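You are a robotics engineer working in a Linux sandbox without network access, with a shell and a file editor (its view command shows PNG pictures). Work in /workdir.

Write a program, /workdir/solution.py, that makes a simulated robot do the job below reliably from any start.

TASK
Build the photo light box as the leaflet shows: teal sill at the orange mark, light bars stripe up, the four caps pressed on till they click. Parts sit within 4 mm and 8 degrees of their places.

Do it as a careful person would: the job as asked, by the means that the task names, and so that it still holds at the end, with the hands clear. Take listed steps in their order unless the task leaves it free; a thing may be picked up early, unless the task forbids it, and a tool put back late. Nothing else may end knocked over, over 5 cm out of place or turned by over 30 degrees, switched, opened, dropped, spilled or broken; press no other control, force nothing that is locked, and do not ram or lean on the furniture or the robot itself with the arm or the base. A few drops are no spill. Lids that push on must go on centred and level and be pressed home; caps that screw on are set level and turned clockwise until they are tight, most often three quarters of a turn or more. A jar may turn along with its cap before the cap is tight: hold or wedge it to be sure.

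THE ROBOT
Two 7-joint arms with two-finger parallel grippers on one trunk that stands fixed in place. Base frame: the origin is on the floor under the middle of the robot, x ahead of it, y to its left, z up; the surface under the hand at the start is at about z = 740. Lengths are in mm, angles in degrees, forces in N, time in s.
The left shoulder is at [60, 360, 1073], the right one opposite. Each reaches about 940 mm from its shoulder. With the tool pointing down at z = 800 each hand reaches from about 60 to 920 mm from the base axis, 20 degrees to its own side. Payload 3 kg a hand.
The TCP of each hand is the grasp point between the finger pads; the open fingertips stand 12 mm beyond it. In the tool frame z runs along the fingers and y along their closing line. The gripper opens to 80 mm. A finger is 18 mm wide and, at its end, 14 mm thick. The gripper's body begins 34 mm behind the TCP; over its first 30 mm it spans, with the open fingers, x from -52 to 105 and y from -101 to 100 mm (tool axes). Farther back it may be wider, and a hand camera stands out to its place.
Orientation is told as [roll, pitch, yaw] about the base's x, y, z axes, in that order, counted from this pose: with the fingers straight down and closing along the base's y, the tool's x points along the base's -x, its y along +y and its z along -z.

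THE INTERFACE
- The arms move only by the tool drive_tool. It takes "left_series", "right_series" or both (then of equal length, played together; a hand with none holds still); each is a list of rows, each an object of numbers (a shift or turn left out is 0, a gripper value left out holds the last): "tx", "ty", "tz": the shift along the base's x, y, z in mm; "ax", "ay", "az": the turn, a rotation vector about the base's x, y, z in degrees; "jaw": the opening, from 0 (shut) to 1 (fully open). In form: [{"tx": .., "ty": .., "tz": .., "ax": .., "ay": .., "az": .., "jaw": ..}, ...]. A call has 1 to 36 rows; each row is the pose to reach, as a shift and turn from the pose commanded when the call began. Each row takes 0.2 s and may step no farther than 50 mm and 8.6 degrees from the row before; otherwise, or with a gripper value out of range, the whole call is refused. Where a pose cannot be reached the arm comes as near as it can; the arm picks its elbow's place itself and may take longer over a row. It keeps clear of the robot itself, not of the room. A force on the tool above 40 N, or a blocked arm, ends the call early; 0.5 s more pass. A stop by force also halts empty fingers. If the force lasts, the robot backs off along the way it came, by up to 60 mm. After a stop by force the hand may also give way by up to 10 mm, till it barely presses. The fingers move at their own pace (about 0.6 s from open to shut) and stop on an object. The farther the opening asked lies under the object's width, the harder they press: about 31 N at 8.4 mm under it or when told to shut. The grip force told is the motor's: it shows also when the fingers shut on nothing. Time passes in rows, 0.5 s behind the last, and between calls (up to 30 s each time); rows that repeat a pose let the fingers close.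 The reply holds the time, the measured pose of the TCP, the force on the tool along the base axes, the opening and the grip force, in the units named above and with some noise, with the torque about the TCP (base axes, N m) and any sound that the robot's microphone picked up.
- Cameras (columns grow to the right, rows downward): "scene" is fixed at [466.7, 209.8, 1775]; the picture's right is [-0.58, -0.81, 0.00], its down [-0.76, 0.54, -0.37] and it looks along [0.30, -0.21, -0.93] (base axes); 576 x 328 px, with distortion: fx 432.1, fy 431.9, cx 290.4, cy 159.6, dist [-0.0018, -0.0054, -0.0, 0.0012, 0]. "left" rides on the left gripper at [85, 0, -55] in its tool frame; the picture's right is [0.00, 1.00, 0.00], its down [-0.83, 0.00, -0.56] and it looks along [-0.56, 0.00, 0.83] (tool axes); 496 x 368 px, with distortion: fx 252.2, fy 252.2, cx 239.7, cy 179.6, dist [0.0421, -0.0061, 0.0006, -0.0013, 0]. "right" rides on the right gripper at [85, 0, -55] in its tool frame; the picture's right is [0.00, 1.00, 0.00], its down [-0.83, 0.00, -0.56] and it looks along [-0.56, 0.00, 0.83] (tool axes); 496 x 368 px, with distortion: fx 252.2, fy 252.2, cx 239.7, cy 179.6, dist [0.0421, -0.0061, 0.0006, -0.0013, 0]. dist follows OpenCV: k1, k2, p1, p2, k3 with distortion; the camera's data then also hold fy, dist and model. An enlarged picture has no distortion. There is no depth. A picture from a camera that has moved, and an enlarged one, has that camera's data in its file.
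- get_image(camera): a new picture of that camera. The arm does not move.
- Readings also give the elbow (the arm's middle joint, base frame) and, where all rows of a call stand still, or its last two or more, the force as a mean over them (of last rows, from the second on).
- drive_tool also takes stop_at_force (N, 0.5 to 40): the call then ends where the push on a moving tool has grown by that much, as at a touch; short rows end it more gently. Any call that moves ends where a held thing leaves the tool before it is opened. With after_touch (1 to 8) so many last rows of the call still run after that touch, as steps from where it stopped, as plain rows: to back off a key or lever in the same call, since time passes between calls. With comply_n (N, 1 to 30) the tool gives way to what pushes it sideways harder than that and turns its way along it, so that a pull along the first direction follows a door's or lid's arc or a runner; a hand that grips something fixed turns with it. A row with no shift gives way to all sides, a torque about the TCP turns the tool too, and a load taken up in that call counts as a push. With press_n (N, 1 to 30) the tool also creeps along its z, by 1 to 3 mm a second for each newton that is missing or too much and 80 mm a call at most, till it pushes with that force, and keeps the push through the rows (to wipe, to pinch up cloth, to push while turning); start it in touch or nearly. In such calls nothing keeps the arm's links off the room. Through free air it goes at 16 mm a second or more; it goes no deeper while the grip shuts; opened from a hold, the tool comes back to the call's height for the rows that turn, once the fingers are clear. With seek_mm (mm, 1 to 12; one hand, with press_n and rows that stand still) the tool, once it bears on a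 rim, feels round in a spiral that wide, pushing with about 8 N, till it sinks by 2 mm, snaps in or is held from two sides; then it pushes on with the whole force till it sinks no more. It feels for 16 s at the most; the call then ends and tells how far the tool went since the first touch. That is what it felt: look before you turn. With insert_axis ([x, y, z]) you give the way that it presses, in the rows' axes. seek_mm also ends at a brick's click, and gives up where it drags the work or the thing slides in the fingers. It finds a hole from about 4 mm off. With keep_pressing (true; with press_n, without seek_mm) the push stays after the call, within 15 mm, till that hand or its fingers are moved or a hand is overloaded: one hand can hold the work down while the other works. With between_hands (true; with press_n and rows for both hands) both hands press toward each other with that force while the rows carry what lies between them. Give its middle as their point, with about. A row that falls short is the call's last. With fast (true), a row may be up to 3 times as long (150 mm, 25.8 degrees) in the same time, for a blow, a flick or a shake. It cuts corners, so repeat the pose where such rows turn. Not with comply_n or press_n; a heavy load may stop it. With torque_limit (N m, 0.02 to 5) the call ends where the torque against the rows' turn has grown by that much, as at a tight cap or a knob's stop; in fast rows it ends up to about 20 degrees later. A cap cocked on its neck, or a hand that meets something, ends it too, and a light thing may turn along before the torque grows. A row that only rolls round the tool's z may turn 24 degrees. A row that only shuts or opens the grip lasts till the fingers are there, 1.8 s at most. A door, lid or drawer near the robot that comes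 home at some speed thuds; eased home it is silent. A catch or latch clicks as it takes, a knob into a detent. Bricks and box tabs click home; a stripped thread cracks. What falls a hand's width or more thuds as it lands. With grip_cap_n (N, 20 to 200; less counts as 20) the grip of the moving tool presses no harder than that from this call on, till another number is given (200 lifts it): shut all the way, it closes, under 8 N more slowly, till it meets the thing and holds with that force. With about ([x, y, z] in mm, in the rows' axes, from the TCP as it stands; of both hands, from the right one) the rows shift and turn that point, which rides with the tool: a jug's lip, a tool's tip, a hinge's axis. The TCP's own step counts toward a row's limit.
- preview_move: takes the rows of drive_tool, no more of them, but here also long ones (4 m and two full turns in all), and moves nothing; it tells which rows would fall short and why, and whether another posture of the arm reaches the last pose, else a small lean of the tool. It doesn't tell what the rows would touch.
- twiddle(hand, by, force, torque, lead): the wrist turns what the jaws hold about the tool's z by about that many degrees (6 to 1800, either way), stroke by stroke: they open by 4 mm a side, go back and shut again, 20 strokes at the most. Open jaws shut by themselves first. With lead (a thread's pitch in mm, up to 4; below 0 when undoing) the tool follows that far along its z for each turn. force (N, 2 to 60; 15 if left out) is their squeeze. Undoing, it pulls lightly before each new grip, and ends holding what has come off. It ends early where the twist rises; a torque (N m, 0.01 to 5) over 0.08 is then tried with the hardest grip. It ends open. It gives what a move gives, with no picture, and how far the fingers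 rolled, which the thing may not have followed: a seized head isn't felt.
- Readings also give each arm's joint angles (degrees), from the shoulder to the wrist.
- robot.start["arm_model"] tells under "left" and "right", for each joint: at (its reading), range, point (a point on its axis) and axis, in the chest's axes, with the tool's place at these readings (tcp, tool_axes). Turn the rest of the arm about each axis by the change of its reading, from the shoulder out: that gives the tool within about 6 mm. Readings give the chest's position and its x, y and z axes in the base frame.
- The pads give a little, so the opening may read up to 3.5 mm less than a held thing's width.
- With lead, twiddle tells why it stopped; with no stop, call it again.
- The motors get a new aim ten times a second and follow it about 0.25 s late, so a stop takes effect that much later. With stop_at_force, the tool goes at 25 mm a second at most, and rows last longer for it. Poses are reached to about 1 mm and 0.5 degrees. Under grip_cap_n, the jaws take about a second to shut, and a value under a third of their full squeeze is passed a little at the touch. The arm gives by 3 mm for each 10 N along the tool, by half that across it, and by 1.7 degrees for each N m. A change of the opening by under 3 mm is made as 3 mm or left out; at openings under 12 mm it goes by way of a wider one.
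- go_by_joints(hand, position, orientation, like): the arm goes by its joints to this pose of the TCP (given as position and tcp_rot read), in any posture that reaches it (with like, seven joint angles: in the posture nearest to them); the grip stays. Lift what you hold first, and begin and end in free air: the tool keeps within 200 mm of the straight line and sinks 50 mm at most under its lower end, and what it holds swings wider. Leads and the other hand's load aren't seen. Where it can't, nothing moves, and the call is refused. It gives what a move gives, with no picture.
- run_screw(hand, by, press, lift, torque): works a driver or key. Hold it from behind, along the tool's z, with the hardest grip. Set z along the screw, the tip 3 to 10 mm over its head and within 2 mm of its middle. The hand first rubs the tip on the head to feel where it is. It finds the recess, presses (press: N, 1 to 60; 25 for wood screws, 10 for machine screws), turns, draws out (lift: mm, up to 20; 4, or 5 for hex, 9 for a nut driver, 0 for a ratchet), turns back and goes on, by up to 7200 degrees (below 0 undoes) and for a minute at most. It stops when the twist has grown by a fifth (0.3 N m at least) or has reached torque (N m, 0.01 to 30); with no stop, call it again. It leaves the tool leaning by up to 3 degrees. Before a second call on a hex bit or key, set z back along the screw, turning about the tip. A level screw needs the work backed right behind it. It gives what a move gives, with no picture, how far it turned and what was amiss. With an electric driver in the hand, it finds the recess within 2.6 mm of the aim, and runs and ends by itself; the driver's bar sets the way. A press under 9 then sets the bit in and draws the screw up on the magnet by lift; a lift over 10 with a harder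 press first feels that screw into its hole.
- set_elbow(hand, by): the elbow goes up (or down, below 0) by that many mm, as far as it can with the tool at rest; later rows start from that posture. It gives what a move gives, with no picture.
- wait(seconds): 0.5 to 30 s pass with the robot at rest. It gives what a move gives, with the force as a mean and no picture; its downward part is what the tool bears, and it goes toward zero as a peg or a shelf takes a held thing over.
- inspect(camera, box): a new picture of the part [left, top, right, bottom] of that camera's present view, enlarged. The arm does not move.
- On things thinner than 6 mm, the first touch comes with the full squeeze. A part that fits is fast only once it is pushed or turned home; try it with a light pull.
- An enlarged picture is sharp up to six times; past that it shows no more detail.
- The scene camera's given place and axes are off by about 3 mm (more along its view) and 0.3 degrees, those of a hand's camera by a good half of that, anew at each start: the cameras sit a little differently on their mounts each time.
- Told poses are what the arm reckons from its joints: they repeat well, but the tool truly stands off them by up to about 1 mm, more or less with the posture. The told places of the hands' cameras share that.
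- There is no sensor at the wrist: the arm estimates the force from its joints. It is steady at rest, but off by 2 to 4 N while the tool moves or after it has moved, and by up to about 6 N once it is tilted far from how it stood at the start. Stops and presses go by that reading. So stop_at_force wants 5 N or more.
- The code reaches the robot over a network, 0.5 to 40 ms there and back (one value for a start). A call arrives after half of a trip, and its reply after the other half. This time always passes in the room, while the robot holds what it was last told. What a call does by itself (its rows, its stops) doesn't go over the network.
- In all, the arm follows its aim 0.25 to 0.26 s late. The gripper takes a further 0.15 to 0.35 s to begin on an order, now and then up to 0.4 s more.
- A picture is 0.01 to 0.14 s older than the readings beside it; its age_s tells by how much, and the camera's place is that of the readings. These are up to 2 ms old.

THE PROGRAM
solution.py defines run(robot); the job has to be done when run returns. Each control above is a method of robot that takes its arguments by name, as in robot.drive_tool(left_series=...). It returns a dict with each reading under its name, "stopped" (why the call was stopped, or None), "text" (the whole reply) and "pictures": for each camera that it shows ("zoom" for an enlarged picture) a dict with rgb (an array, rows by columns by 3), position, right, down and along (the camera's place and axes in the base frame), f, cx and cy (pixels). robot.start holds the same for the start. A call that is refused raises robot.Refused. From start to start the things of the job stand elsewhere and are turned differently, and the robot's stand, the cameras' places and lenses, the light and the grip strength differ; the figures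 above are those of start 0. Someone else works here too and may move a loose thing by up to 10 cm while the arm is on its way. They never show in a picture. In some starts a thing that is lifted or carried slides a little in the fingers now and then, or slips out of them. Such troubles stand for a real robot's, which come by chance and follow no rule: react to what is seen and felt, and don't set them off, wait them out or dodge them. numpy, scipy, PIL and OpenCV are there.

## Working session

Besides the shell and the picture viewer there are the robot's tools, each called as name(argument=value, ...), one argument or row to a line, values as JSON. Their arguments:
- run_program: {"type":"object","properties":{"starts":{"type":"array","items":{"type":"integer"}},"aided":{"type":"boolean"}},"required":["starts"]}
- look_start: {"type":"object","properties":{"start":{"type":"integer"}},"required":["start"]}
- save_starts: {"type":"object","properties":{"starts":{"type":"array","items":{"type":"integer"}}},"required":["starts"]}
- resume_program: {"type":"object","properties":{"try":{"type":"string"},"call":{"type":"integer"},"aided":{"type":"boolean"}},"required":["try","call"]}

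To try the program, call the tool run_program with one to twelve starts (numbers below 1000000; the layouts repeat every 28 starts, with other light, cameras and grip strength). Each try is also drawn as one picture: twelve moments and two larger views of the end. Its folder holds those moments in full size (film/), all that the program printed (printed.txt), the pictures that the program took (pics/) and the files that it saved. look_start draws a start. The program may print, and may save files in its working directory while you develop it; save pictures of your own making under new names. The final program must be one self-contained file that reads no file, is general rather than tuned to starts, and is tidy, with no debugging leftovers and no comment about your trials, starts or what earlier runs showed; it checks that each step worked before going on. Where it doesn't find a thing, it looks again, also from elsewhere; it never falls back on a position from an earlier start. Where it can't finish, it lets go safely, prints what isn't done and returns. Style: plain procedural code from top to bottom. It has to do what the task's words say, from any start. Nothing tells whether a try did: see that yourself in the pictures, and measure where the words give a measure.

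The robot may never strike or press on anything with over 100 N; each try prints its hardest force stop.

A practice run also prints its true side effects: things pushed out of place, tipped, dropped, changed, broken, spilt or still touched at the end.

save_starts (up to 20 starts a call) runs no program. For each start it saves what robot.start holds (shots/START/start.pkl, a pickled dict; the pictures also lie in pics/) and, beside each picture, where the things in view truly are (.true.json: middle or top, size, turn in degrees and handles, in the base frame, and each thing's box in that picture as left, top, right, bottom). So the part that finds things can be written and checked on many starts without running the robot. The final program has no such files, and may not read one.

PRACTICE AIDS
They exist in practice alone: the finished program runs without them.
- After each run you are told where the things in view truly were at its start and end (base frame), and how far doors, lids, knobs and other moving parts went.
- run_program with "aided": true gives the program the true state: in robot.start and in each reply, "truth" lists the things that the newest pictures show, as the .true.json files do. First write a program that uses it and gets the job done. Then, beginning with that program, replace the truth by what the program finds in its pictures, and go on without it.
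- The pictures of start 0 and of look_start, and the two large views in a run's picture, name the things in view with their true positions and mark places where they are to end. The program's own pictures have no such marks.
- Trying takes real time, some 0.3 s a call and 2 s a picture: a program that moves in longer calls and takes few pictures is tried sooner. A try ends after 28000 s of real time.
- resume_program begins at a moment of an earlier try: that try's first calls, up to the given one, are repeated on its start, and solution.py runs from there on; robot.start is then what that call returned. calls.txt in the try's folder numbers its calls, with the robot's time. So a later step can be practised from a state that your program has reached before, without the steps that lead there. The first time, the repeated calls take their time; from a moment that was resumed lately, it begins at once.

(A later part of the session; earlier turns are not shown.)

```bash
cd /workdir; cat src/g_build.py
```

```text
# ---------------------------------------------------------------- measuring a part from close by

def landmarks(part):
    """A few points on the part that a picture of it should show."""
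    if part.kind == "post" and part.place is not None:
        return put(part.at, corners([block(9, 9, (SHOULDER - 15, SHOULDER)), block(4, 4, (POST_LENGTH,) * 2)]))
    return put(part.at, corners(KINDS[part.kind].solids))


def look(hand, part, margin=8):
    return picture(hand, [part], landmarks(part), margin)


def measure(part, views, spread, search):
    """The part's pose from pictures of it, and the share of its edges that agree."""
    pivot = pose((0 if part.kind in SLABS else KINDS[part.kind].grip_height) * UP)
    return fit(views, KINDS[part.kind].outline, part.at, spread, search, pivot)


def near_tip(part):
    """The tip of the held part that is nearest to the hand's camera."""
    return max(KINDS[part.kind].tips, key=lambda tip: put(part.in_hand, tip)[0])


def upper_corner(part):
    return near_tip(part) + 2 * KINDS[part.kind].solids[0][1][2] * UP


def swung(hand, angle):
    """Where the held part is if it has swung by that angle between the pads."""
    return tool(hand) @ pose(PAD * UP, (0, angle, 0)) @ pose(-PAD * UP) @ S.held.in_hand


def measure_in_hand(hand, swings=(0,)):
    """Finds how the held part sits between the pads: as before, or slid down and swung by about these angles.

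    Tells whether that was clearly seen. A plate shows only its edge here, so it is not looked for at other angles.
    """
    part, kind, post = S.held, KINDS[S.held.kind], S.held.kind == "post"
    guesses = [raised(swung(hand, swing), -slide) for slide in ((1, 6, 12) if post else (2, 8)) for swing in swings]
    views = [picture(hand, [part], np.vstack([corners(moved(T, kind.solids)) for T in guesses]), 9)]
    if part.kind in SLABS:
        views.append(picture(hand, [part], put(guesses[0], [near_tip(part), upper_corner(part)]), 8))
    elif post:
        views.append(picture(hand, [part], np.array(guesses)[:, :3, 3], 22))
    elif part.kind == "roof":
        views.append(picture(hand, [part], corners(moved(guesses[0], kind.solids[1:])), 9))
    views = [dict(view, faint=post) for view in views]
    T, pivot = views[0]["tool"], inv(part.in_hand) @ pose(PAD * UP)
    pivot = pose(pivot[:3, 3], (0, 0, yaw_of(pivot)))
    spin = 1.5 if part.kind == "roof" else 0.3
    snug = (0.9, 0.3, 0.6, 0.4, 0.4, spin) if part.kind in SLABS else (0.3, 0.3, 0.3, 0.4, 0.4, spin)
    wide = (1, 0.4, 6, 0.4, 0.4 if part.kind in SLABS else 5, spin)
    at, support = fit(views, kind.outline, T @ part.in_hand, snug, snug, pivot)
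    slid, better = max((fit(views, kind.outline, guess, wide, wide, pivot) for guess in guesses), key=lambda f: f[1])
    if max(support, better) < 0.45 and len(swings) < 4 and part.kind not in SLABS:
        return measure_in_hand(hand, range(-40, 41, 10))
    if max(support, better) > 0.3:
        part.in_hand = inv(T) @ (slid if better > support + (0.04 if post else 0.1) else at)
    return max(support, better) > 0.5


def follow_slide(hand, slides=(0,)):
    """Finds by which of these amounts the held plate has slid down, and tells whether it still hangs level.

    Its foot is hard to see over the box, so this goes by its upper corner or, where that does not show, its upper edge.
    """
    part, corner = S.held, upper_corner(S.held)
    poses = [raised(tool(hand) @ part.in_hand, -slide) for slide in slides]
    view = picture(hand, [part], np.array([put(T, corner) for T in poses]), 7)
    end = fixed([line(corner - (0, 1.2, 0), corner + (0, 1.2, 0), 20)])
    seen = np.minimum([fit([view], end, T, (0.4, 0.3, 0.4, 0, 0, 0))[1] for T in poses], 0.6)
    if seen.max() > 0.45:
        part.in_hand = inv(tool(hand)) @ poses[seen.argmax()]
        return True
    top = fixed([rectangle(69.45, 1.5, corner[2], (100, 20), 0.4)])
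    view = picture(hand, [part], put(poses[0], [corner * (0.72, 1, 1)]), 11)
    at, support = fit([view], top, poses[0], (0.2, 0.3, 0.2, 0, 10, 0), (0, 0.5, 0, 0, 20, 0),
                      pose(put(inv(part.in_hand), PAD * UP)))
    return support > 0.4 and abs(turn_of(inv(poses[0]) @ at)[1]) < 6


def squared_up(in_hand, name):
    """How a part that stands so between the open pads will sit once they have shut on it."""
    pads, across = pose(PAD * UP), in_hand[1, :3]
    is_round = (KINDS[name].turns == 24 or name == "roof") and abs(across[2]) < 0.7
    flat_side = unit(across * ((1, 1, 0) if is_round else np.abs(across) == np.abs(across).max()))
    turn = np.degrees(np.cross(in_hand[:3, :3] @ flat_side, (0, 1, 0)))
    in_hand = pads @ pose(turn=turn) @ inv(pads) @ in_hand
    return pose((0, -(in_hand @ KINDS[name].solids[0][0])[1, 3], 0)) @ in_hand


# ---------------------------------------------------------------- taking a part and letting go of it

def close_in(hand, goal, out=UP, bite=20):
    """Brings the open fingers round what they are to take; tells whether they got there."""
    go_to(hand, raised(goal, bite + 25, out), 20)
    follow(hand, [raised(goal, bite, out)], 20)
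    align(hand, raised(goal, bite, out), [PAD * UP], 0.6)
    stopped = shift(hand, goal[:3, 3] - tool(hand)[:3, 3], 4, stop_at_force=10)
    return not stopped or norm((goal - tool(hand))[:3, 3]) < 2.5


def reach_for(hand, part, reach, out, width):
    """Looks at the part from close by, twice, and brings the fingers round it."""
    if S.busy == hand and twisted(hand):
        park(hand)
    set_opening(hand, width)
    stand = raised(part.at @ reach, 60, out)
    travel(hand, viewpoint(hand, stand, landmarks(part), [part], part.at if part.kind in SLABS else None))
    first = look(hand, part, 10)
    at, support = measure(part, [first], part.spread, part.spread)
    if support < 0.45:
        raise missing(part)
    part.at = at
    if not close_in(hand, at @ reach, out, 32 if part.kind in PANELS else 20):
        raise missing(part)
    second, spread = look(hand, part), np.r_[1.5, 1.5, 1.5, part.spread[3:] / 6]
    if measure(part, [second], spread, spread)[1] < 0.3:
        raise missing(part)
    part.at = part.origin = measure(part, [first, second], spread, spread)[0]


def take(hand, part):
    """Shuts the fingers on the part between them and lifts it a little. Two plates at once are put back."""
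    set_opening(hand, 0)
    part.in_hand = squared_up(inv(tool(hand)) @ part.at, part.kind)
    S.held, part.place, width = part, None, thickness(part, part.in_hand)
    if holding(hand) and opening(hand) <= width + 6 and not shift(hand, 30 * UP, 4, stop_at_force=25):
        if width > 4 or opening(hand) < width + 1.3:
            return
        lower(hand, 32, 6)
    let_go(hand)
    raise missing(part)


def fetch(plan):
    hand, part = plan.hand, plan.part
    part.at = part.at @ plan.pick_turn
    out = way_out(part.at @ plan.way.pads)
    reach_for(hand, part, grip_of(plan.way, plan.skew), out, open_width(part.kind, plan.skew))
    take(hand, part)
    if not measure_in_hand(hand) and part.kind in SLABS:
        grip_afresh(plan)
    if part.kind in PANELS and tilt_of(part.at) < 10:
        lean_inward(hand)


def lean_inward(hand):
    """Leans the held panel's top toward the robot, so that it cannot topple off the far side of its tray."""
    at = tool(hand) @ S.held.in_hand
    lean = pose(turn=(8 * np.sign(at[:3, 1] @ at[:3, 3]), 0, 0))
    follow(hand, [at @ lean @ inv(S.held.in_hand)], 8)


def let_go(hand):
    part, S.held = S.held, None
    part.at = tool(hand) @ part.in_hand
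    set_opening(hand, max(open_width(part.kind), opening(hand) + 8))


def lower(hand, depth, force):
    """Goes straight down by that much, slowly at both ends; tells whether something stopped it."""
    start = tool(hand)
    slow = np.arange(1, min(depth, 9), 1.0)
    end = np.arange(depth, max(depth - 7, slow.max(initial=0)), -1.0)[::-1]
    depths = np.r_[slow, np.arange(slow.max(initial=0) + 4, end.min(initial=depth), 4.0), end]
    return drive(hand, [raised(start, -d) for d in depths], stop_at_force=force)


def set_down(hand, at):
    """Sets the held part down at that pose, away from the box, and lets go of it."""
    part = S.held
    travel(hand, raised(at, 35) @ inv(part.in_hand))
    lower(hand, 38, 6)
    let_go(hand)
    part.origin, part.lost = at, True
    shift(hand, 70 * UP, 10)


def drag(plan):
    """Draws a part along under a fingertip."""
    hand, part = plan.hand, plan.part
    set_opening(hand, plan.opening)
    travel(hand, raised(plan.tool, 50))
    follow(hand, [raised(plan.tool, 12)], 15)
    part.lost = True
    if lower(hand, 22, 6):
        low = raised(tool(hand), -5)
        drive(hand, [low] * 2 + between(low, pose(plan.by) @ low, 6))
        part.at = part.origin = pose(plan.by) @ part.at
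    shift(hand, 60 * UP, 10)


def grip_afresh(plan):
    """Stands the held plate on a tray, lets it settle between the fingers and takes it as planned."""
    hand, part, reach = plan.hand, plan.part, grip_of(plan.way)
    spot, cost = free_spot(hand, part, [reach, inv(part.in_hand)], room=30)
    if not np.isfinite(cost):
        return
    travel(hand, raised(spot, 45) @ inv(part.in_hand))
    lower(hand, 50, 6)
    part.at, S.held = spot, None
    for _ in range(3):
        spot = part.at
        set_opening(hand, 11)
        follow(hand, [spot @ reach], 8)
        align(hand, spot @ reach, [PAD * UP], 1)
        set_opening(hand, 0)
        at, support = measure(part, [look(hand, part, 25)], (12, 1, 1, 0.5, 0.2, 0.5), (25, 1.5, 1, 0, 0, 0))
        part.at = spot @ pose(((inv(spot) @ at)[0, 3] * (support > 0.45), 0, 0))
        if norm((part.at - spot)[:3, 3]) < 3:
            break
    take(hand, part)
    measure_in_hand(hand)


# ---------------------------------------------------------------- getting a fallen plate or beam back

def withdraw(hand):
    set_opening(hand, 45)
    shift(hand, -70 * tool(hand)[:3, 2], 12)
    park(hand)


def hand_over(grips):
    """Passes the held part to the other hand, which takes it with the best of these grips."""
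    giver, taker, part, held = S.busy, other_hand(S.busy), S.held, inv(S.held.in_hand)
    grip = min(grips, key=lambda grip: meeting(giver, part, held, grip)[1])
    at, cost = meeting(giver, part, held, grip)
    if not np.isfinite(cost):
        raise Trouble(f"the hands cannot turn the {part.kind} over")
    travel(giver, at @ held)
    part.at, width = tool(giver) @ part.in_hand, thickness(part, inv(grip)) + 24
    set_opening(taker, width)
    go_to(taker, max((part.at @ grip @ pose((0, 45 * s, -80)) for s in SIGNS), key=lambda T: T[2, 3] - T[0, 3]))
    rest()
    views, spread = [look(taker, part, 40)], (8, 1, 8, 1 if part.kind in SLABS else 8, 6, 1)
    fits = [fit(views, KINDS[part.kind].outline, swung(giver, swing), spread, spread, held @ pose(PAD * UP))
            for swing in range(-40, 41, 10)]
    at, support = max(fits, key=lambda f: f[1] - norm(turn_of(inv(part.at) @ f[0])) / 200)
    if support > 0.45:
        part.at, part.in_hand = at, inv(tool(giver)) @ at
    if norm(turn_of(part.in_hand @ held)) > 12:
        raise Trouble(f"the {part.kind} has swung in the fingers")
    follow(taker, [part.at @ grip @ pose(-45 * UP)], 20)
    if not drive(taker, between(tool(taker), part.at @ grip, 5, True), stop_at_force=14):
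        set_opening(taker, 0)
    if opening(taker) > width - 12 or not holding(taker, inv(grip)):
        raise Trouble(f"the {taker} hand did not get hold of the {part.kind}")
    part.in_hand, S.busy = squared_up(inv(tool(taker)) @ part.at, part.kind), taker
    withdraw(giver)


def turn_upright(hand):
    """Has the other hand hold the part by an end or a corner and roll it, and takes it back by its upper side."""
    part = S.held
    if S.busy == hand:
        hand_over([end_grip(hand, part, inv(part.in_hand))[1]])
    hand_over(upper_grips(part.kind))


def salvage(plan):
    """Takes a plate or a beam as it lies."""
    hand, part, way = plan.hand, plan.part, plan.way
    reach_for(hand, part, grip_of(way), way_out(part.at @ way.pads), way.opening)
    if way.rise > 2:
        set_opening(hand, 0)
        shift(hand, way.rise * UP, 2, stop_at_force=25)
        pads = way.edge @ pose((PAD_TIP - way.depth - 2) * UP)
        part.at = tool(hand) @ inv(grip_of(SimpleNamespace(pads=pads, lean=way.lean)))
    take(hand, part)


def stand_up(plan):
    """Gets a salvaged part upright between the fingers; a plate is then taken afresh, a beam is to be put down."""
    hand, part = plan.hand, plan.part
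    if not plan.way.upright:
        turn_upright(hand)
    plan.way.upright = True
    part.in_hand = max((part.in_hand @ turn for turn in same_poses(part.kind)), key=lambda T: np.trace(T @ DOWN))
    part.at = tool(hand) @ part.in_hand
    if part.kind in SLABS:
        grip_afresh(plan.then)
        S.plan = plan.then
    else:
        plan.spot = free_spot(hand, part, [inv(part.in_hand)])[0]


# ---------------------------------------------------------------- the base

def working_spot():
    """Where between the trays the hands reach the base well."""
    room = part_solids([S.base]) + [solid for name, tray in S.trays.items()
                                    for solid in moved(tray, [block(TRAYS[name]["x"], TRAYS[name]["y"], (-8, 20))])]
    shifts = put(S.bench, [(x, y, 0) for x in range(-200, 151, 5) for y in range(-100, 101, 5)]) - S.bench[:3, 3]
    cost = 0.02 * norm(shifts) ** 2
    for name, weight in (("rail", 2), ("bar", 1)):
        away = S.base.at[:3, 3] + shifts - S.shoulder[nearest_hand(tray_middle(name))]
        cost += weight * np.maximum(norm(away[:, :2]) - 690, 0) ** 2
    for by in shifts[np.argsort(cost)]:
        at, way = pose(by) @ S.base.at, np.array([[pose(t * by + 16 * UP) @ S.base.at] for t in (0.3, 0.6, 1)])
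        along = put(inv(S.bench) @ at, corners([block(95, 95, 0)]))[:, 0]
        if not by.any() or (gaps(way, np.array([[95.0, 95, 16]]), room).min() > 12
                            and along.min() > S.front - 20 and along.max() < S.back + 15):
            return at
    return S.base.at


def measure_base(hand, turn=3):
    """Measures the base anew, at its known height; gives its pose as this hand sees it from where it stands."""
    at, support = measure(S.base, [look(hand, S.base)], (2, 2, 0.5, 0.2, 0.2, 0.5), (6, 6, 0.5, 0, 0, turn))
    if support < 0.4:
        raise missing(S.base)
    S.base.at = flat((*at[:2, 3], S.base.at[2, 3]), yaw_of(at))
    return at


def draw_base_near():
    """Slides the bare base by its peg to where both hands can work on it."""
    way = (working_spot() - S.base.at)[:3, 3]
    if norm(way) < 15:
        return
    hand = nearest_hand(S.base.at[:3, 3])
    ways = ways_to_hold(hand, "base")
    facing = spun(heading(hand, S.base.at[:3, 3]) - yaw_of(S.base.at))
    tools = np.array([facing @ grip_of(way) for way in ways])
    cost = strain(hand, S.base.at @ tools, (0, 60)) + crowding(hand, S.base, S.base.at @ tools, (0,))
    if not np.isfinite(cost.min()):
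        return
    reach = tools[(cost + [way.cost for way in ways]).argmin()]
    set_opening(hand, 26)
    travel(hand, raised(S.base.at @ reach, 90))
    measure_base(hand)
    if not close_in(hand, S.base.at @ reach):
        raise missing(S.base)
    set_opening(hand, 0)
    if opening(hand) < 5:
        raise missing(S.base)
    shift(hand, 3 * UP, 2)
    start = tool(hand)[:3, 3]
    for _ in range(4):
        if not shift(hand, start + way - tool(hand)[:3, 3], 2.5, stop_at_force=16):
            break
    S.base.at = pose((tool(hand)[:3, 3] - start) * (1, 1, 0)) @ S.base.at
    set_opening(hand, 26)
    shift(hand, 120 * UP, 25)
    rest()
    measure_base(hand, turn=10)


# ---------------------------------------------------------------- putting a part in its place

NUDGES = [(0, 0, 0), (0, 0, 0), (0.8, 0.6, 0), (-0.8, -0.6, 0), (0.8, -0.6, 0), (-0.8, 0.6, 0)]


def measure_placed(hand, parts, near):
    """Measures parts of the box anew, from two sides."""
    points, views = np.vstack([landmarks(part) for part in parts]), []
    for shun in (False, True):
        travel(hand, viewpoint(hand, near, points, parts, shun=tool(hand) if shun else None))
        rest()
        views.append([look(hand, part) for part in parts])
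    for part, both in zip(parts, zip(*views)):
        at, support = measure(part, both, (2, 2, 1.5, 0.5, 0.5, 1), (4, 4, 2, 0, 0, 1.5 * (part.kind in BEAMS)))
        if support < 0.3:
            raise missing(S.base)
        part.at = at


def measure_opening(hand):
    """Looks at the rails and bars between which the roof is to go."""
    over = drawn_in(hand, flat(S.base.at[:3, 3], heading(hand, S.base.at[:3, 3])) @ pose((-30, 0, 290)) @ DOWN)
    travel(hand, over)
    set_opening(hand, 80)
    measure_placed(hand, placed(*BEAMS), over)


def find_place(hand, name, place, hover):
    """Looks at what the part is to meet and gives its place in the room."""
    if name == "roof":
        beams = placed(*BEAMS)
        errors = [inv(S.base.at @ beam.place) @ beam.at for beam in beams]
        off = sum(error[1, 3] * beam.at[:3, 1] for error, beam in zip(errors, beams)) / 2
        return pose(off * (1, 1, 0)) @ S.base.at @ spun(np.mean([yaw_of(e) for e in errors])) @ place
    if name in ("plinth", "post"):
        rim = put(S.base.at @ pose(place[:3, 3] * (1, 1, 0)), SOCKET_EDGES[:, :3] - (PITCH, PITCH, 0))
        rim = rim if name == "post" else put(S.base.at, all_round(SOCKET_EDGES)[::4, :3])
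        travel(hand, viewpoint(hand, hover, rim, [S.base]))
        rest()
        base = measure_base(hand)
        if name == "plinth":
            return S.base.at @ place
        guess = base @ pose((place[0, 3] - PITCH, place[1, 3] - PITCH, 0))
        at, support = fit([picture(hand, [S.base], rim, 12)], fixed([SOCKET_EDGES]), guess, (1.5, 1.5, 0, 0, 0, 0),
                          (2, 2, 0, 0, 0, 0))
        mouth = put(at if support > 0.6 else guess, (PITCH, PITCH, DECK))
        return flat(mouth - SOCKET_DEPTH * UP, yaw_of(base @ place))
    posts = [min(placed("post"), key=lambda post: norm(post.place[:2, 3] - tip[:2]))
             for tip in put(place, KINDS[name].tips)]
    measure_placed(hand, posts, hover)
    seen = np.array([put(post.at, SHOULDER * UP) for post in posts])
    meant = np.array([put(S.base.at @ post.place, SHOULDER * UP) for post in posts])
    a, b = meant - meant.mean(0), seen - seen.mean(0)
    turn = np.degrees(np.arctan2(np.cross(a, b)[:, 2].sum(), dot(a[:, :2], b[:, :2]).sum()))
    return flat(seen.mean(0), turn) @ pose(-meant.mean(0)) @ S.base.at @ place


def heights_over(hand, target):
    """How high the held part's tips still are over their places."""
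    return put(inv(target) @ tool(hand) @ S.held.in_hand, KINDS[S.held.kind].tips)[:, 2]


def press_cap(hand, target):
    """Pushes on till the cap is heard to snap, or bears a firm push at its full depth."""
    before = S.now[hand + "_force"][2]
    for _ in range(14):
        if any("snap" in sound or "click" in sound for sound in S.heard):
            return True
        if S.now[hand + "_force"][2] - min(before, 0) > 28 or drive(hand, [raised(tool(hand), -1.5)] * 2):
            break
    return heights_over(hand, target).mean() < 0.3


def insert(plan, target):
    """Lowers the held part from over its place into it; tells whether it went all the way."""
    hand, part, name = plan.hand, plan.part, plan.part.kind
    if name in SLABS and not follow_slide(hand, np.arange(0, 18, 1.5)) and plan.tries < 3:
        return False
    tips = put(part.in_hand, KINDS[name].tips)
    if name in SLABS:
        align(hand, raised(target, ENTRY[name] + 32) @ inv(part.in_hand), tips, 0.5)
        if lower(hand, 28, 7):
            return False
    align(hand, raised(target, ENTRY[name] + 4) @ inv(part.in_hand), tips, 0.3)
    if name in SLABS:
        lower(hand, 19, 8)
        if plan.tries < 4 and not follow_slide(hand):
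            return False
    S.heard = []
    for force in (8, 13):
        lower(hand, heights_over(hand, target).mean() + (0 if plan.fall else 3) - plan.fall, force)
        if not plan.fall + 2.5 < heights_over(hand, target).mean() < ENTRY[name] - (1 if name == "cap" else 3):
            break
    if name == "cap":
        if heights_over(hand, target).mean() > 4.5:
            act("drive_tool", **{hand + "_series": [{}] * 2}, press_n=12, seek_mm=3, insert_axis=[0, 0, -1])
        return heights_over(hand, target).mean() < 4.5 and press_cap(hand, target)
    may_fall = 15 if name in SLABS else dict(post=18, roof=2.5).get(name, 4)
    return heights_over(hand, target).mean() < plan.fall + may_fall


def in_place(hand, part):
    """Whether a part that was let go is seen where it belongs, from here or from farther off."""
    for again in (False, True):
        if again:
            travel(hand, viewpoint(hand, raised(tool(hand), 30), landmarks(part), [part],
                                   part.at if part.kind in SLABS else None))
        rest()
        at, support = measure(part, [look(hand, part)], (2, 2, 2, 1, 1, 1), (2, 2, 4, 1, 1, 1))
        off = norm(put(at, KINDS[part.kind].tips) - put(part.at, KINDS[part.kind].tips)).max()
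        if support > (0.42 if part.kind in SLABS else 0.55) and off < 4 + 3 * again:
            return True
    return False


def seat(plan):
    hand, part, name = plan.hand, plan.part, plan.part.kind
    nudge, before = NUDGES[plan.tries % len(NUDGES)], part.in_hand
    plan.tries += 1
    target = find_place(hand, name, plan.place, raised(S.base.at @ plan.place, hover_height(name)) @ inv(before))
    aim = target @ pose(nudge)
    aside = (-0.3, 0.3)[plan.tries % 2] * (S.base.at - aim)[:3, 3] * (1, 1, 0) * (name == "post")
    travel(hand, drawn_in(hand, pose(aside) @ raised(aim, hover_height(name)) @ inv(before)))
    if name not in SLABS:
        measure_in_hand(hand, (0, -8, 8) if plan.tries > 1 else (0,))
    if norm(turn_of(inv(before) @ part.in_hand)) > 12:
        raise Trouble(f"the {name} has swung in the fingers")
    if not insert(plan, aim):
        shift(hand, (hover_height(name) - heights_over(hand, target).mean()) * UP, 8)
        if name in SLABS:
            grip_afresh(plan)
        raise Trouble(f"the {name} did not go in")
    let_go(hand)
    part.at, part.place = target, plan.place
    shift(hand, 70 * UP, 15)
    if not in_place(hand, part):
        part.place = None
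        raise missing(part)
```

```bash
cd /workdir; cat src/h_run.py; cat src/a_doc.py src/a_geom.py src/b_parts.py
```

```text
# ---------------------------------------------------------------- the job

def begin(robot):
    S.robot, S.now, S.heard, S.attempt = robot, robot.start, [], 0
    S.shoulder = {h: np.add(robot.start["chest position"], robot.start["arm_model"][h]["point"][0]) for h in HANDS}
    S.hands, S.mount = HANDS, {hand: MOUNT for hand in HANDS}
    S.lens = {hand: as_view(robot.start["pictures"][hand]) for hand in HANDS}
    S.parts, S.trays, S.holders, S.leaflet = [], {}, [], []
    S.furniture = [block(2000, 2000, (TABLE - 100, TABLE))]
    S.base = S.held = S.busy = S.plan = None


def park_both():
    for hand in sorted(HANDS, key=lambda hand: hand != S.busy):
        S.busy = hand
        park(hand)


def back_off():
    """After a mishap: notes a part that is gone from the fingers, and lifts the hand clear."""
    hand = S.busy
    if hand is None:
        return
    act("wait", seconds=1.5)
    if S.held and not holding(hand):
        S.held.lost = True
        let_go(hand)
    elif not S.held and opening(hand) < 15:
        set_opening(hand, 26)
    if norm((tool(other_hand(hand)) - parking(other_hand(hand)))[:3, 3]) > 30:
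        withdraw(other_hand(hand))
    if tool(hand)[2, 3] < TABLE + 280:
        shift(hand, (40 if S.held else 90) * UP, 8, stop_at_force=25)


def persist(step, *arguments):
    """Does a step; after a mishap it backs off, looks for the base if that has moved, and tries again."""
    for S.attempt in range(12):
        try:
            if S.attempt:
                back_off()
            if S.base and S.base.lost:
                find_base_again()
            return step(*arguments)
        except Stuck:
            raise
        except Trouble as trouble:
            print(f"Trying again: {trouble}.")
            last = trouble
    raise last


def open_places(name):
    """The places for a kind of part that are still empty, the farthest first."""
    places = [place for place in STEPS[name] if all(norm((part.place - place)[:3, 3]) > 1 for part in placed(name))]
    return sorted(places, key=lambda place: -norm((S.base.at @ place)[:2, 3]))


def next_move(name):
    """Plans for the parts of a kind as they were last seen or, if no hand gets at them so, after another look.

    A part that has dropped onto the base comes before the others; so does a fallen post, while there is room about it.
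    """
    for part in loose(name):
        if part.lost:
            find_again(part)
    if not placed(*KINDS):
        draw_base_near()
    down, place = fallen_posts() if name == "post" else [], open_places(name)[0]
    parts = down or [part for part in loose(name) if over_base(part)] or loose(name)
    plan = choose(parts, place)
    if not plan:
        for part in parts:
            find_again(part)
        plan = choose(parts, place) or (down and plan_to_clear(down[0]))
    if not plan:
        raise Stuck(f"no hand can get at the {name}")
    return plan


def install(name):
    """Fills one place with a part of that kind."""
    for _ in range(8):
        if not S.held:
            S.plan = next_move(name)
            if name == "roof":
                measure_opening(S.plan.hand)
            S.plan.action(S.plan)
        if S.held and S.plan.action is salvage:
            stand_up(S.plan)
        if S.held and S.plan.place is None:
            set_down(S.busy, S.plan.spot)
        elif S.held and (S.plan.tries < 4 or name in SLABS):
            return seat(S.plan)
        elif S.held:
            set_down(S.busy, free_spot(S.busy, S.held, [inv(S.held.in_hand)])[0])
    raise Trouble(f"the {name} does not come to lie so that it can be put in")


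def build():
    """Goes through the leaflet's steps. A part that others hem in waits till they are in, as long as it still fits."""
    for step in STEPS:
        for name in [late for late in LATEST if LATEST[late] == step] + [step]:
            try:
                while open_places(name):
                    persist(install, name)
            except Stuck:
                if name != step or name not in LATEST:
                    raise
                print(f"The {name} is hemmed in, so it is put in later than the leaflet shows.")


def retire():
    """Puts back what is still in the hand and takes the hands out of the way."""
    if S.held:
        set_down(S.busy, S.held.origin)
    park_both()


def run(robot):
    begin(robot)
    try:
        persist(park_both)
        persist(survey)
        for hand in S.hands:
            persist(calibrate, hand)
        for name in TRAYS:
            persist(take_stock, name)
        build()
        print("The light box is built.")
    except Trouble as trouble:
        left = [name for name in STEPS if len(placed(name)) < len(STEPS[name])]
        print(f"Stopped, as {trouble}. Not yet in place: {', '.join(left)}.")
    try:
        persist(retire)
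    except Trouble as trouble:
        print(f"The hands could not be taken out of the way: {trouble}.")
"""Builds the photo light box in the order of its leaflet.

The hands' cameras first find the base, its orange mark and the two trays. Then, part by part: a hand and a grip
are chosen, the part is measured from close by and taken, measured again between the fingers, lowered into its
place under a force limit and checked by sight. Caps are pressed till they click. A part that has been moved or
has slipped out is looked for, stood up again if need be, and put in afresh.

Lengths are in mm, angles in degrees, forces in N.
"""

from itertools import product
from types import SimpleNamespace

import cv2
import numpy as np
from scipy.optimize import least_squares
from scipy.spatial.transform import Rotation

# ---------------------------------------------------------------- poses and solids
# A pose is a 4 x 4 matrix. A solid is (pose of its middle, half sizes, whether it is round).

UP = np.array([0.0, 0.0, 1.0])


def pose(place=(0, 0, 0), turn=(0, 0, 0)):
    T = np.eye(4)
    T[:3, :3] = cv2.Rodrigues(np.radians(np.array(turn, float)))[0]
    T[:3, 3] = place
    return T


def flat(place, yaw=0.0):
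    return pose(place, (0, 0, yaw))


def spun(yaw):
    return flat((0, 0, 0), yaw)


def raised(T, height, way=UP):
    T = np.array(T)
    T[..., :3, 3] += height * way
    return T


def inv(T):
    return np.linalg.inv(T)


def put(T, points):
    return np.asarray(points, float) @ T[:3, :3].T + T[:3, 3]


def turn_of(T):
    return Rotation.from_matrix(T[:3, :3]).as_rotvec(degrees=True)


def yaw_of(T):
    return np.degrees(np.arctan2(T[1, 0], T[0, 0]))


def tilt_of(T):
    return np.degrees(np.arccos(np.clip(T[2, 2], -1, 1)))


def norm(v):
    return np.linalg.norm(v, axis=-1)


def unit(v):
    return v / np.maximum(norm(v), 1e-9)[..., None]


def dot(a, b):
    return (a * b).sum(-1, keepdims=True)


def wrap(angle):
    return (angle + 180) % 360 - 180


def block(x, y, z):
    """A box from its three ranges; a single number stands for a range about zero."""
    ends = np.array([(-r, r) if np.isscalar(r) else sorted(r) for r in (x, y, z)], float)
    return pose(ends.mean(1)), (ends[:, 1] - ends[:, 0]) / 2, False


def drum(radius, z):
    return block(radius, radius, z)[:2] + (True,)


def moved(T, solids):
    return [(T @ at, half, is_round) for at, half, is_round in solids]


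def gaps(poses, halves, solids):
    """For each set of boxes (poses: sets x boxes x 4 x 4), its least gap to the solids, up to 30 mm."""
    least = np.full(len(poses), 30.0)
    if not solids:
        return least
    others, sizes = np.array([s[0] for s in solids]), np.array([s[1] for s in solids])
    extent = np.einsum("pbij,bj->pbi", np.abs(poses[..., :3, :3]), halves)[:, :, None]
    extent = extent + np.einsum("sij,sj->si", np.abs(others[:, :3, :3]), sizes)
    apart = poses[:, :, None, :3, 3] - others[:, :3, 3]
    p, b, s = np.nonzero((np.abs(apart) - extent).max(-1) < 30)
    mine, theirs = poses[p, b, :3, :3].transpose(0, 2, 1), others[s, :3, :3].transpose(0, 2, 1)
    axes = np.concatenate([mine, theirs, np.cross(mine[:, :, None], theirs[:, None]).reshape(-1, 9, 3)], 1)
    axes = axes / np.maximum(norm(axes), 1e-3)[..., None]
    gap = np.abs(axes @ apart[p, b, s][..., None]) - np.abs(axes @ mine.transpose(0, 2, 1)) @ halves[b][..., None]
    gap -= np.abs(axes @ theirs.transpose(0, 2, 1)) @ sizes[s][..., None]
    np.minimum.at(least, p, gap[..., 0].max(1, initial=-99))
    return least


def hidden(eye, points, solids, grow):
    """Which of the points lie behind one of the solids, grown by that much."""
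    out = np.zeros(len(points), bool)
    for at, half, is_round in solids:
        start = (eye - at[:3, 3]) @ at[:3, :3]
        way = (points - eye) @ at[:3, :3] + 1e-9
        ends = np.stack([(-half - grow - start) / way, (half + grow - start) / way])
        enter, leave = ends.min(0).max(1), ends.max(0).min(1)
        if is_round:
            a, b = (way[:, :2] ** 2).sum(1), way[:, :2] @ start[:2]
            root = np.sqrt(np.maximum(b * b - a * (start[:2] @ start[:2] - (half[0] + grow) ** 2), 0))
            enter, leave = np.maximum(enter, (-b - root) / a), np.minimum(leave, (-b + root) / a)
        out |= np.maximum(enter, 0) < np.minimum(leave, 1)
    return out


# ---------------------------------------------------------------- the kit
# Each part has its origin in the middle of its underside, z up and x along its length. An outline gives,
# for an eye in that frame, rows of (edge point, edge direction) and the solids that may hide them.

TABLE = 740.0
FELT = TABLE + 8
DECK = 32.0             # the top of the base
PITCH = 75.0            # from the middle of the base to a socket, along each side
SHOULDER = 131.7        # the length of a post without its pin
POST_LENGTH = 159.0
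SOCKET_DEPTH = 26.0
POST_TOP = DECK - SOCKET_DEPTH + SHOULDER
SIGNS = (-1, 1)


def line(a, b, count):
    a, b = np.array(a, float), np.array(b, float)
    return np.c_[a + (b - a) * (np.arange(count)[:, None] + 0.5) / count, np.tile(unit(b - a), (count, 1))]


def rectangle(x, y, z, counts, trim, middle=(0, 0)):
    rows = np.vstack([line((trim - x, s * y, z), (x - trim, s * y, z), counts[0]) for s in SIGNS]
                     + [line((s * x, trim - y, z), (s * x, y - trim, z), counts[1]) for s in SIGNS])
    return rows + np.r_[middle, 0, 0, 0, 0]


def ring(radius, z, count, x=0.0):
    t = np.arange(count) * 2 * np.pi / count
    return np.c_[x + radius * np.cos(t), radius * np.sin(t), np.full(count, z), -np.sin(t), np.cos(t), 0 * t]


def flanks(radius, z, count, eye):
    """The two lines along which the eye sees an upright cylinder end."""
    angles = np.arctan2(eye[1], eye[0]) + np.arccos(radius / max(norm(eye[:2]), radius)) * np.array(SIGNS)
    return np.vstack([line((x, y, z[0]), (x, y, z[1]), count)
                      for x, y in zip(radius * np.cos(angles), radius * np.sin(angles))])


def all_round(rows):
    return np.vstack([np.c_[put(T, rows[:, :3]), put(T, rows[:, 3:])]
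                      for T in (spun(yaw) for yaw in (0, 90, 180, 270))])


def fixed(rows, solids=()):
    return lambda eye: (np.vstack(rows), solids)


def facing(rim, eye):
    """Which points of a rectangle about the origin lie over a side that the eye sees."""
    return dot(rim[:, :2] * (1 - np.abs(rim[:, 3:5])), eye[:2] - rim[:, :2])[:, 0] > 0


SOCKET_EDGES = rectangle(9.5, 9.5, DECK, (8, 8), 1.2, (PITCH, PITCH))
BASE_EDGES = [all_round(SOCKET_EDGES), line((-87.1, -48, DECK), (-87.1, 48, DECK), 20),
              *(line((-93.5, s * 49.75, DECK), (-88, s * 49.75, DECK), 3) for s in SIGNS)]
POST_EDGES = all_round(np.vstack(
    [line((9, 9, 3), (9, 9, SHOULDER - 2), 30), line((4.5, -1.8, SHOULDER), (4.5, 1.8, SHOULDER), 3)]
    + [rows for s in SIGNS for rows in (line((9, s * 2.3, 3), (9, s * 2.3, SHOULDER - 2), 16),
                                        line((9, s * 2.8, SHOULDER), (9, s * 8.5, SHOULDER), 5),
                                        line((5, s * 2.3, SHOULDER), (8.5, s * 2.3, SHOULDER), 3),
                                        line((9, s * 2.8, 0), (9, s * 8.5, 0), 6))]))
POST_BODY = [block((i * 2.3, i * 9), (j * 2.3, j * 9), (0, SHOULDER)) for i in SIGNS for j in SIGNS] + [
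    block(4.5, 4.5, (0, SHOULDER)), drum(4, (SHOULDER, POST_LENGTH - 2.3))]


def base_outline(eye):
    rim = rectangle(95, 95, DECK, (36, 36), 9)
    return np.vstack(BASE_EDGES + [rim[~facing(rim, eye)]]), ()


def pin_outline(eye):
    return np.vstack([ring(1.75, POST_LENGTH, 8), ring(4, POST_LENGTH - 2.3, 20),
                      flanks(4, (SHOULDER + 2, POST_LENGTH - 3), 9, eye)]), POST_BODY


def post_outline(eye):
    return np.vstack([POST_EDGES, pin_outline(eye)[0]]), POST_BODY


def round_outline(radius, top_radius, foot, rim, top, hole=4.5):
    return lambda eye: (np.vstack([ring(top_radius, top, 36), ring(radius, rim, 36), ring(radius, foot, 36),
                                   ring(hole, foot, 24), flanks(radius, (foot + 1, rim - 1), 6, eye)]),
                        [drum(radius, (foot, rim))])


def slab_outline(height):
    return fixed([rectangle(69.45, 1.5, z, (24, 30), 0.4) for z in (0, height)]
                 + [line((i * 69.45, j * 1.5, 1), (i * 69.45, j * 1.5, height - 1), 14) for i in SIGNS for j in SIGNS],
                 [block(69.45, 1.5, (0, height))])


def beam_outline(height, above=(), below=()):
    """The edges of the face that the eye sees, with the marks on it; from the side, also the other face's near edge."""
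    def outline(eye):
        z, marks = (height, above) if eye[2] > height / 2 else (0, below)
        rows = [rectangle(87, 11, z, (36, 8), 4), ring(4.7, z, 20, PITCH), ring(4.7, z, 20, -PITCH), *marks]
        if abs(eye[1]) > 1.5 * abs(eye[2]):
            rows.append(line((-83, 11 * np.sign(eye[1]), height - z), (83, 11 * np.sign(eye[1]), height - z), 36))
        return np.vstack(rows), ()
    return outline


def plinth_outline(eye):
    rows = [ring(24, 22, 48), ring(26, 22, 48), ring(27, 0, 48), flanks(27, (1, 20), 6, eye)]
    return np.vstack(rows), [drum(26.8, (0, 21))]


def roof_outline(eye):
    rows, knob = round_outline(11, 9.1, 14, 23.7, 26)(eye)
    rim = rectangle(84, 62, 8, (30, 24), 2)
    rim[facing(rim, eye), 2] = 5
    return np.vstack([rim, rows[36:]]), knob


def kind(outline, solids, width, grip_height, turns, rest, tips):
    """width and grip_height: where the pads take it; turns: how many turns about z look alike;
    rest: its height on the tray; tips: its points that have to meet something."""
    return SimpleNamespace(outline=outline, solids=solids, width=width, grip_height=grip_height, turns=turns,
                           rest=rest, tips=np.array(tips, float))


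MIDDLE, ENDS, HOLES = [(0, 0, 0)], [(-69.5, 0, 0), (69.5, 0, 0)], [(-PITCH, 0, 0), (PITCH, 0, 0)]
KINDS = dict(
    base=kind(base_outline, [block(95, 95, (0, DECK)), drum(5, (DECK, 44))], 10, 42, 1, TABLE, MIDDLE),
    plinth=kind(plinth_outline, [drum(27, (0, 22))], 54, 15, 24, FELT, MIDDLE),
    post=kind(post_outline, [block(9, 9, (0, SHOULDER)), drum(4, (SHOULDER, POST_LENGTH))], 18, 125, 4, FELT, MIDDLE),
    backdrop=kind(slab_outline(105), [block(69.5, 1.5, (0, 105))], 3, 95, 2, FELT, ENDS),
    diffuser=kind(slab_outline(105), [block(69.5, 1.5, (0, 105))], 3, 95, 2, FELT, ENDS),
    sill=kind(slab_outline(28), [block(69.5, 1.5, (0, 28))], 3, 19, 2, FELT, ENDS),
    rail=kind(beam_outline(8), [block(87, 11, (0, 8))], 22, 4, 2, FELT + 8, HOLES),
    bar=kind(beam_outline(10, [rectangle(40.1, 3, 10, (16, 4), 0.7)], [rectangle(58, 6, 0, (20, 4), 0.7)]),
             [block(87, 11, (0, 10))], 22, 5, 2, FELT + 8, HOLES),
    cap=kind(round_outline(9, 7, 0.2, 12, 14), [drum(9, (0, 14))], 18, 10, 24, FELT, MIDDLE),
    roof=kind(roof_outline, [block(84, 62, (5, 8)), drum(11, (8, 26))], 22, 20, 2, FELT,
              [(-84, 0, 0), (84, 0, 0)]))
PANELS = ("backdrop", "diffuser")
SLABS = PANELS + ("sill",)
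BEAMS = ("rail", "bar")

# The two trays, each named for the parts in its first two rests. x runs from the first rest to the back.
TRAYS = dict(
    rail=dict(x=(-20, 290), y=(-173, 107), loose=dict(plinth=1),
              holds=[("rail", 0, 0), ("rail", 52, 0), ("sill", 100.4, 21), ("diffuser", 150.4, 21),
                     ("diffuser", 205.4, 21), ("backdrop", 260.4, 21), ("post", 190, -146), ("post", 260, -146)]),
    bar=dict(x=(-20, 290), y=(-140, 140), loose=dict(cap=4, roof=1),
             holds=[("bar", 0, 0), ("bar", 52, 0), ("post", 190, 112), ("post", 260, 112)]))


def holder_solids(name):
    if name == "post":
        return [block(15, 15, (0, 17))]
    if name in SLABS:
        return [block((s * 38, s * 53), 8, (0, 11)) for s in SIGNS]
    return [block((s * 38, s * 54), 10, (0, 8)) for s in SIGNS]


# The leaflet's steps: each kind of part and its places. The base's x runs from the orange mark to the back.
CORNERS = [(i * PITCH, j * PITCH) for i in SIGNS for j in SIGNS]
STEPS = dict(plinth=[flat((0, 0, DECK))],
             post=[flat((x, y, DECK - SOCKET_DEPTH)) for x, y in CORNERS],
             backdrop=[flat((PITCH, 0, DECK), 90)],
             diffuser=[flat((0, s * PITCH, DECK)) for s in SIGNS],
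             sill=[flat((-PITCH, 0, DECK), 90)],
             rail=[flat((0, s * PITCH, POST_TOP)) for s in SIGNS],
             bar=[flat((s * PITCH, 0, POST_TOP + 8), 90) for s in SIGNS],
             cap=[flat((x, y, POST_TOP + 18)) for x, y in CORNERS],
             roof=[flat((0, 0, POST_TOP + 3), 90)])
LATEST = dict(plinth="backdrop", backdrop="rail", diffuser="rail")     # the step before which such a part has to be in
```

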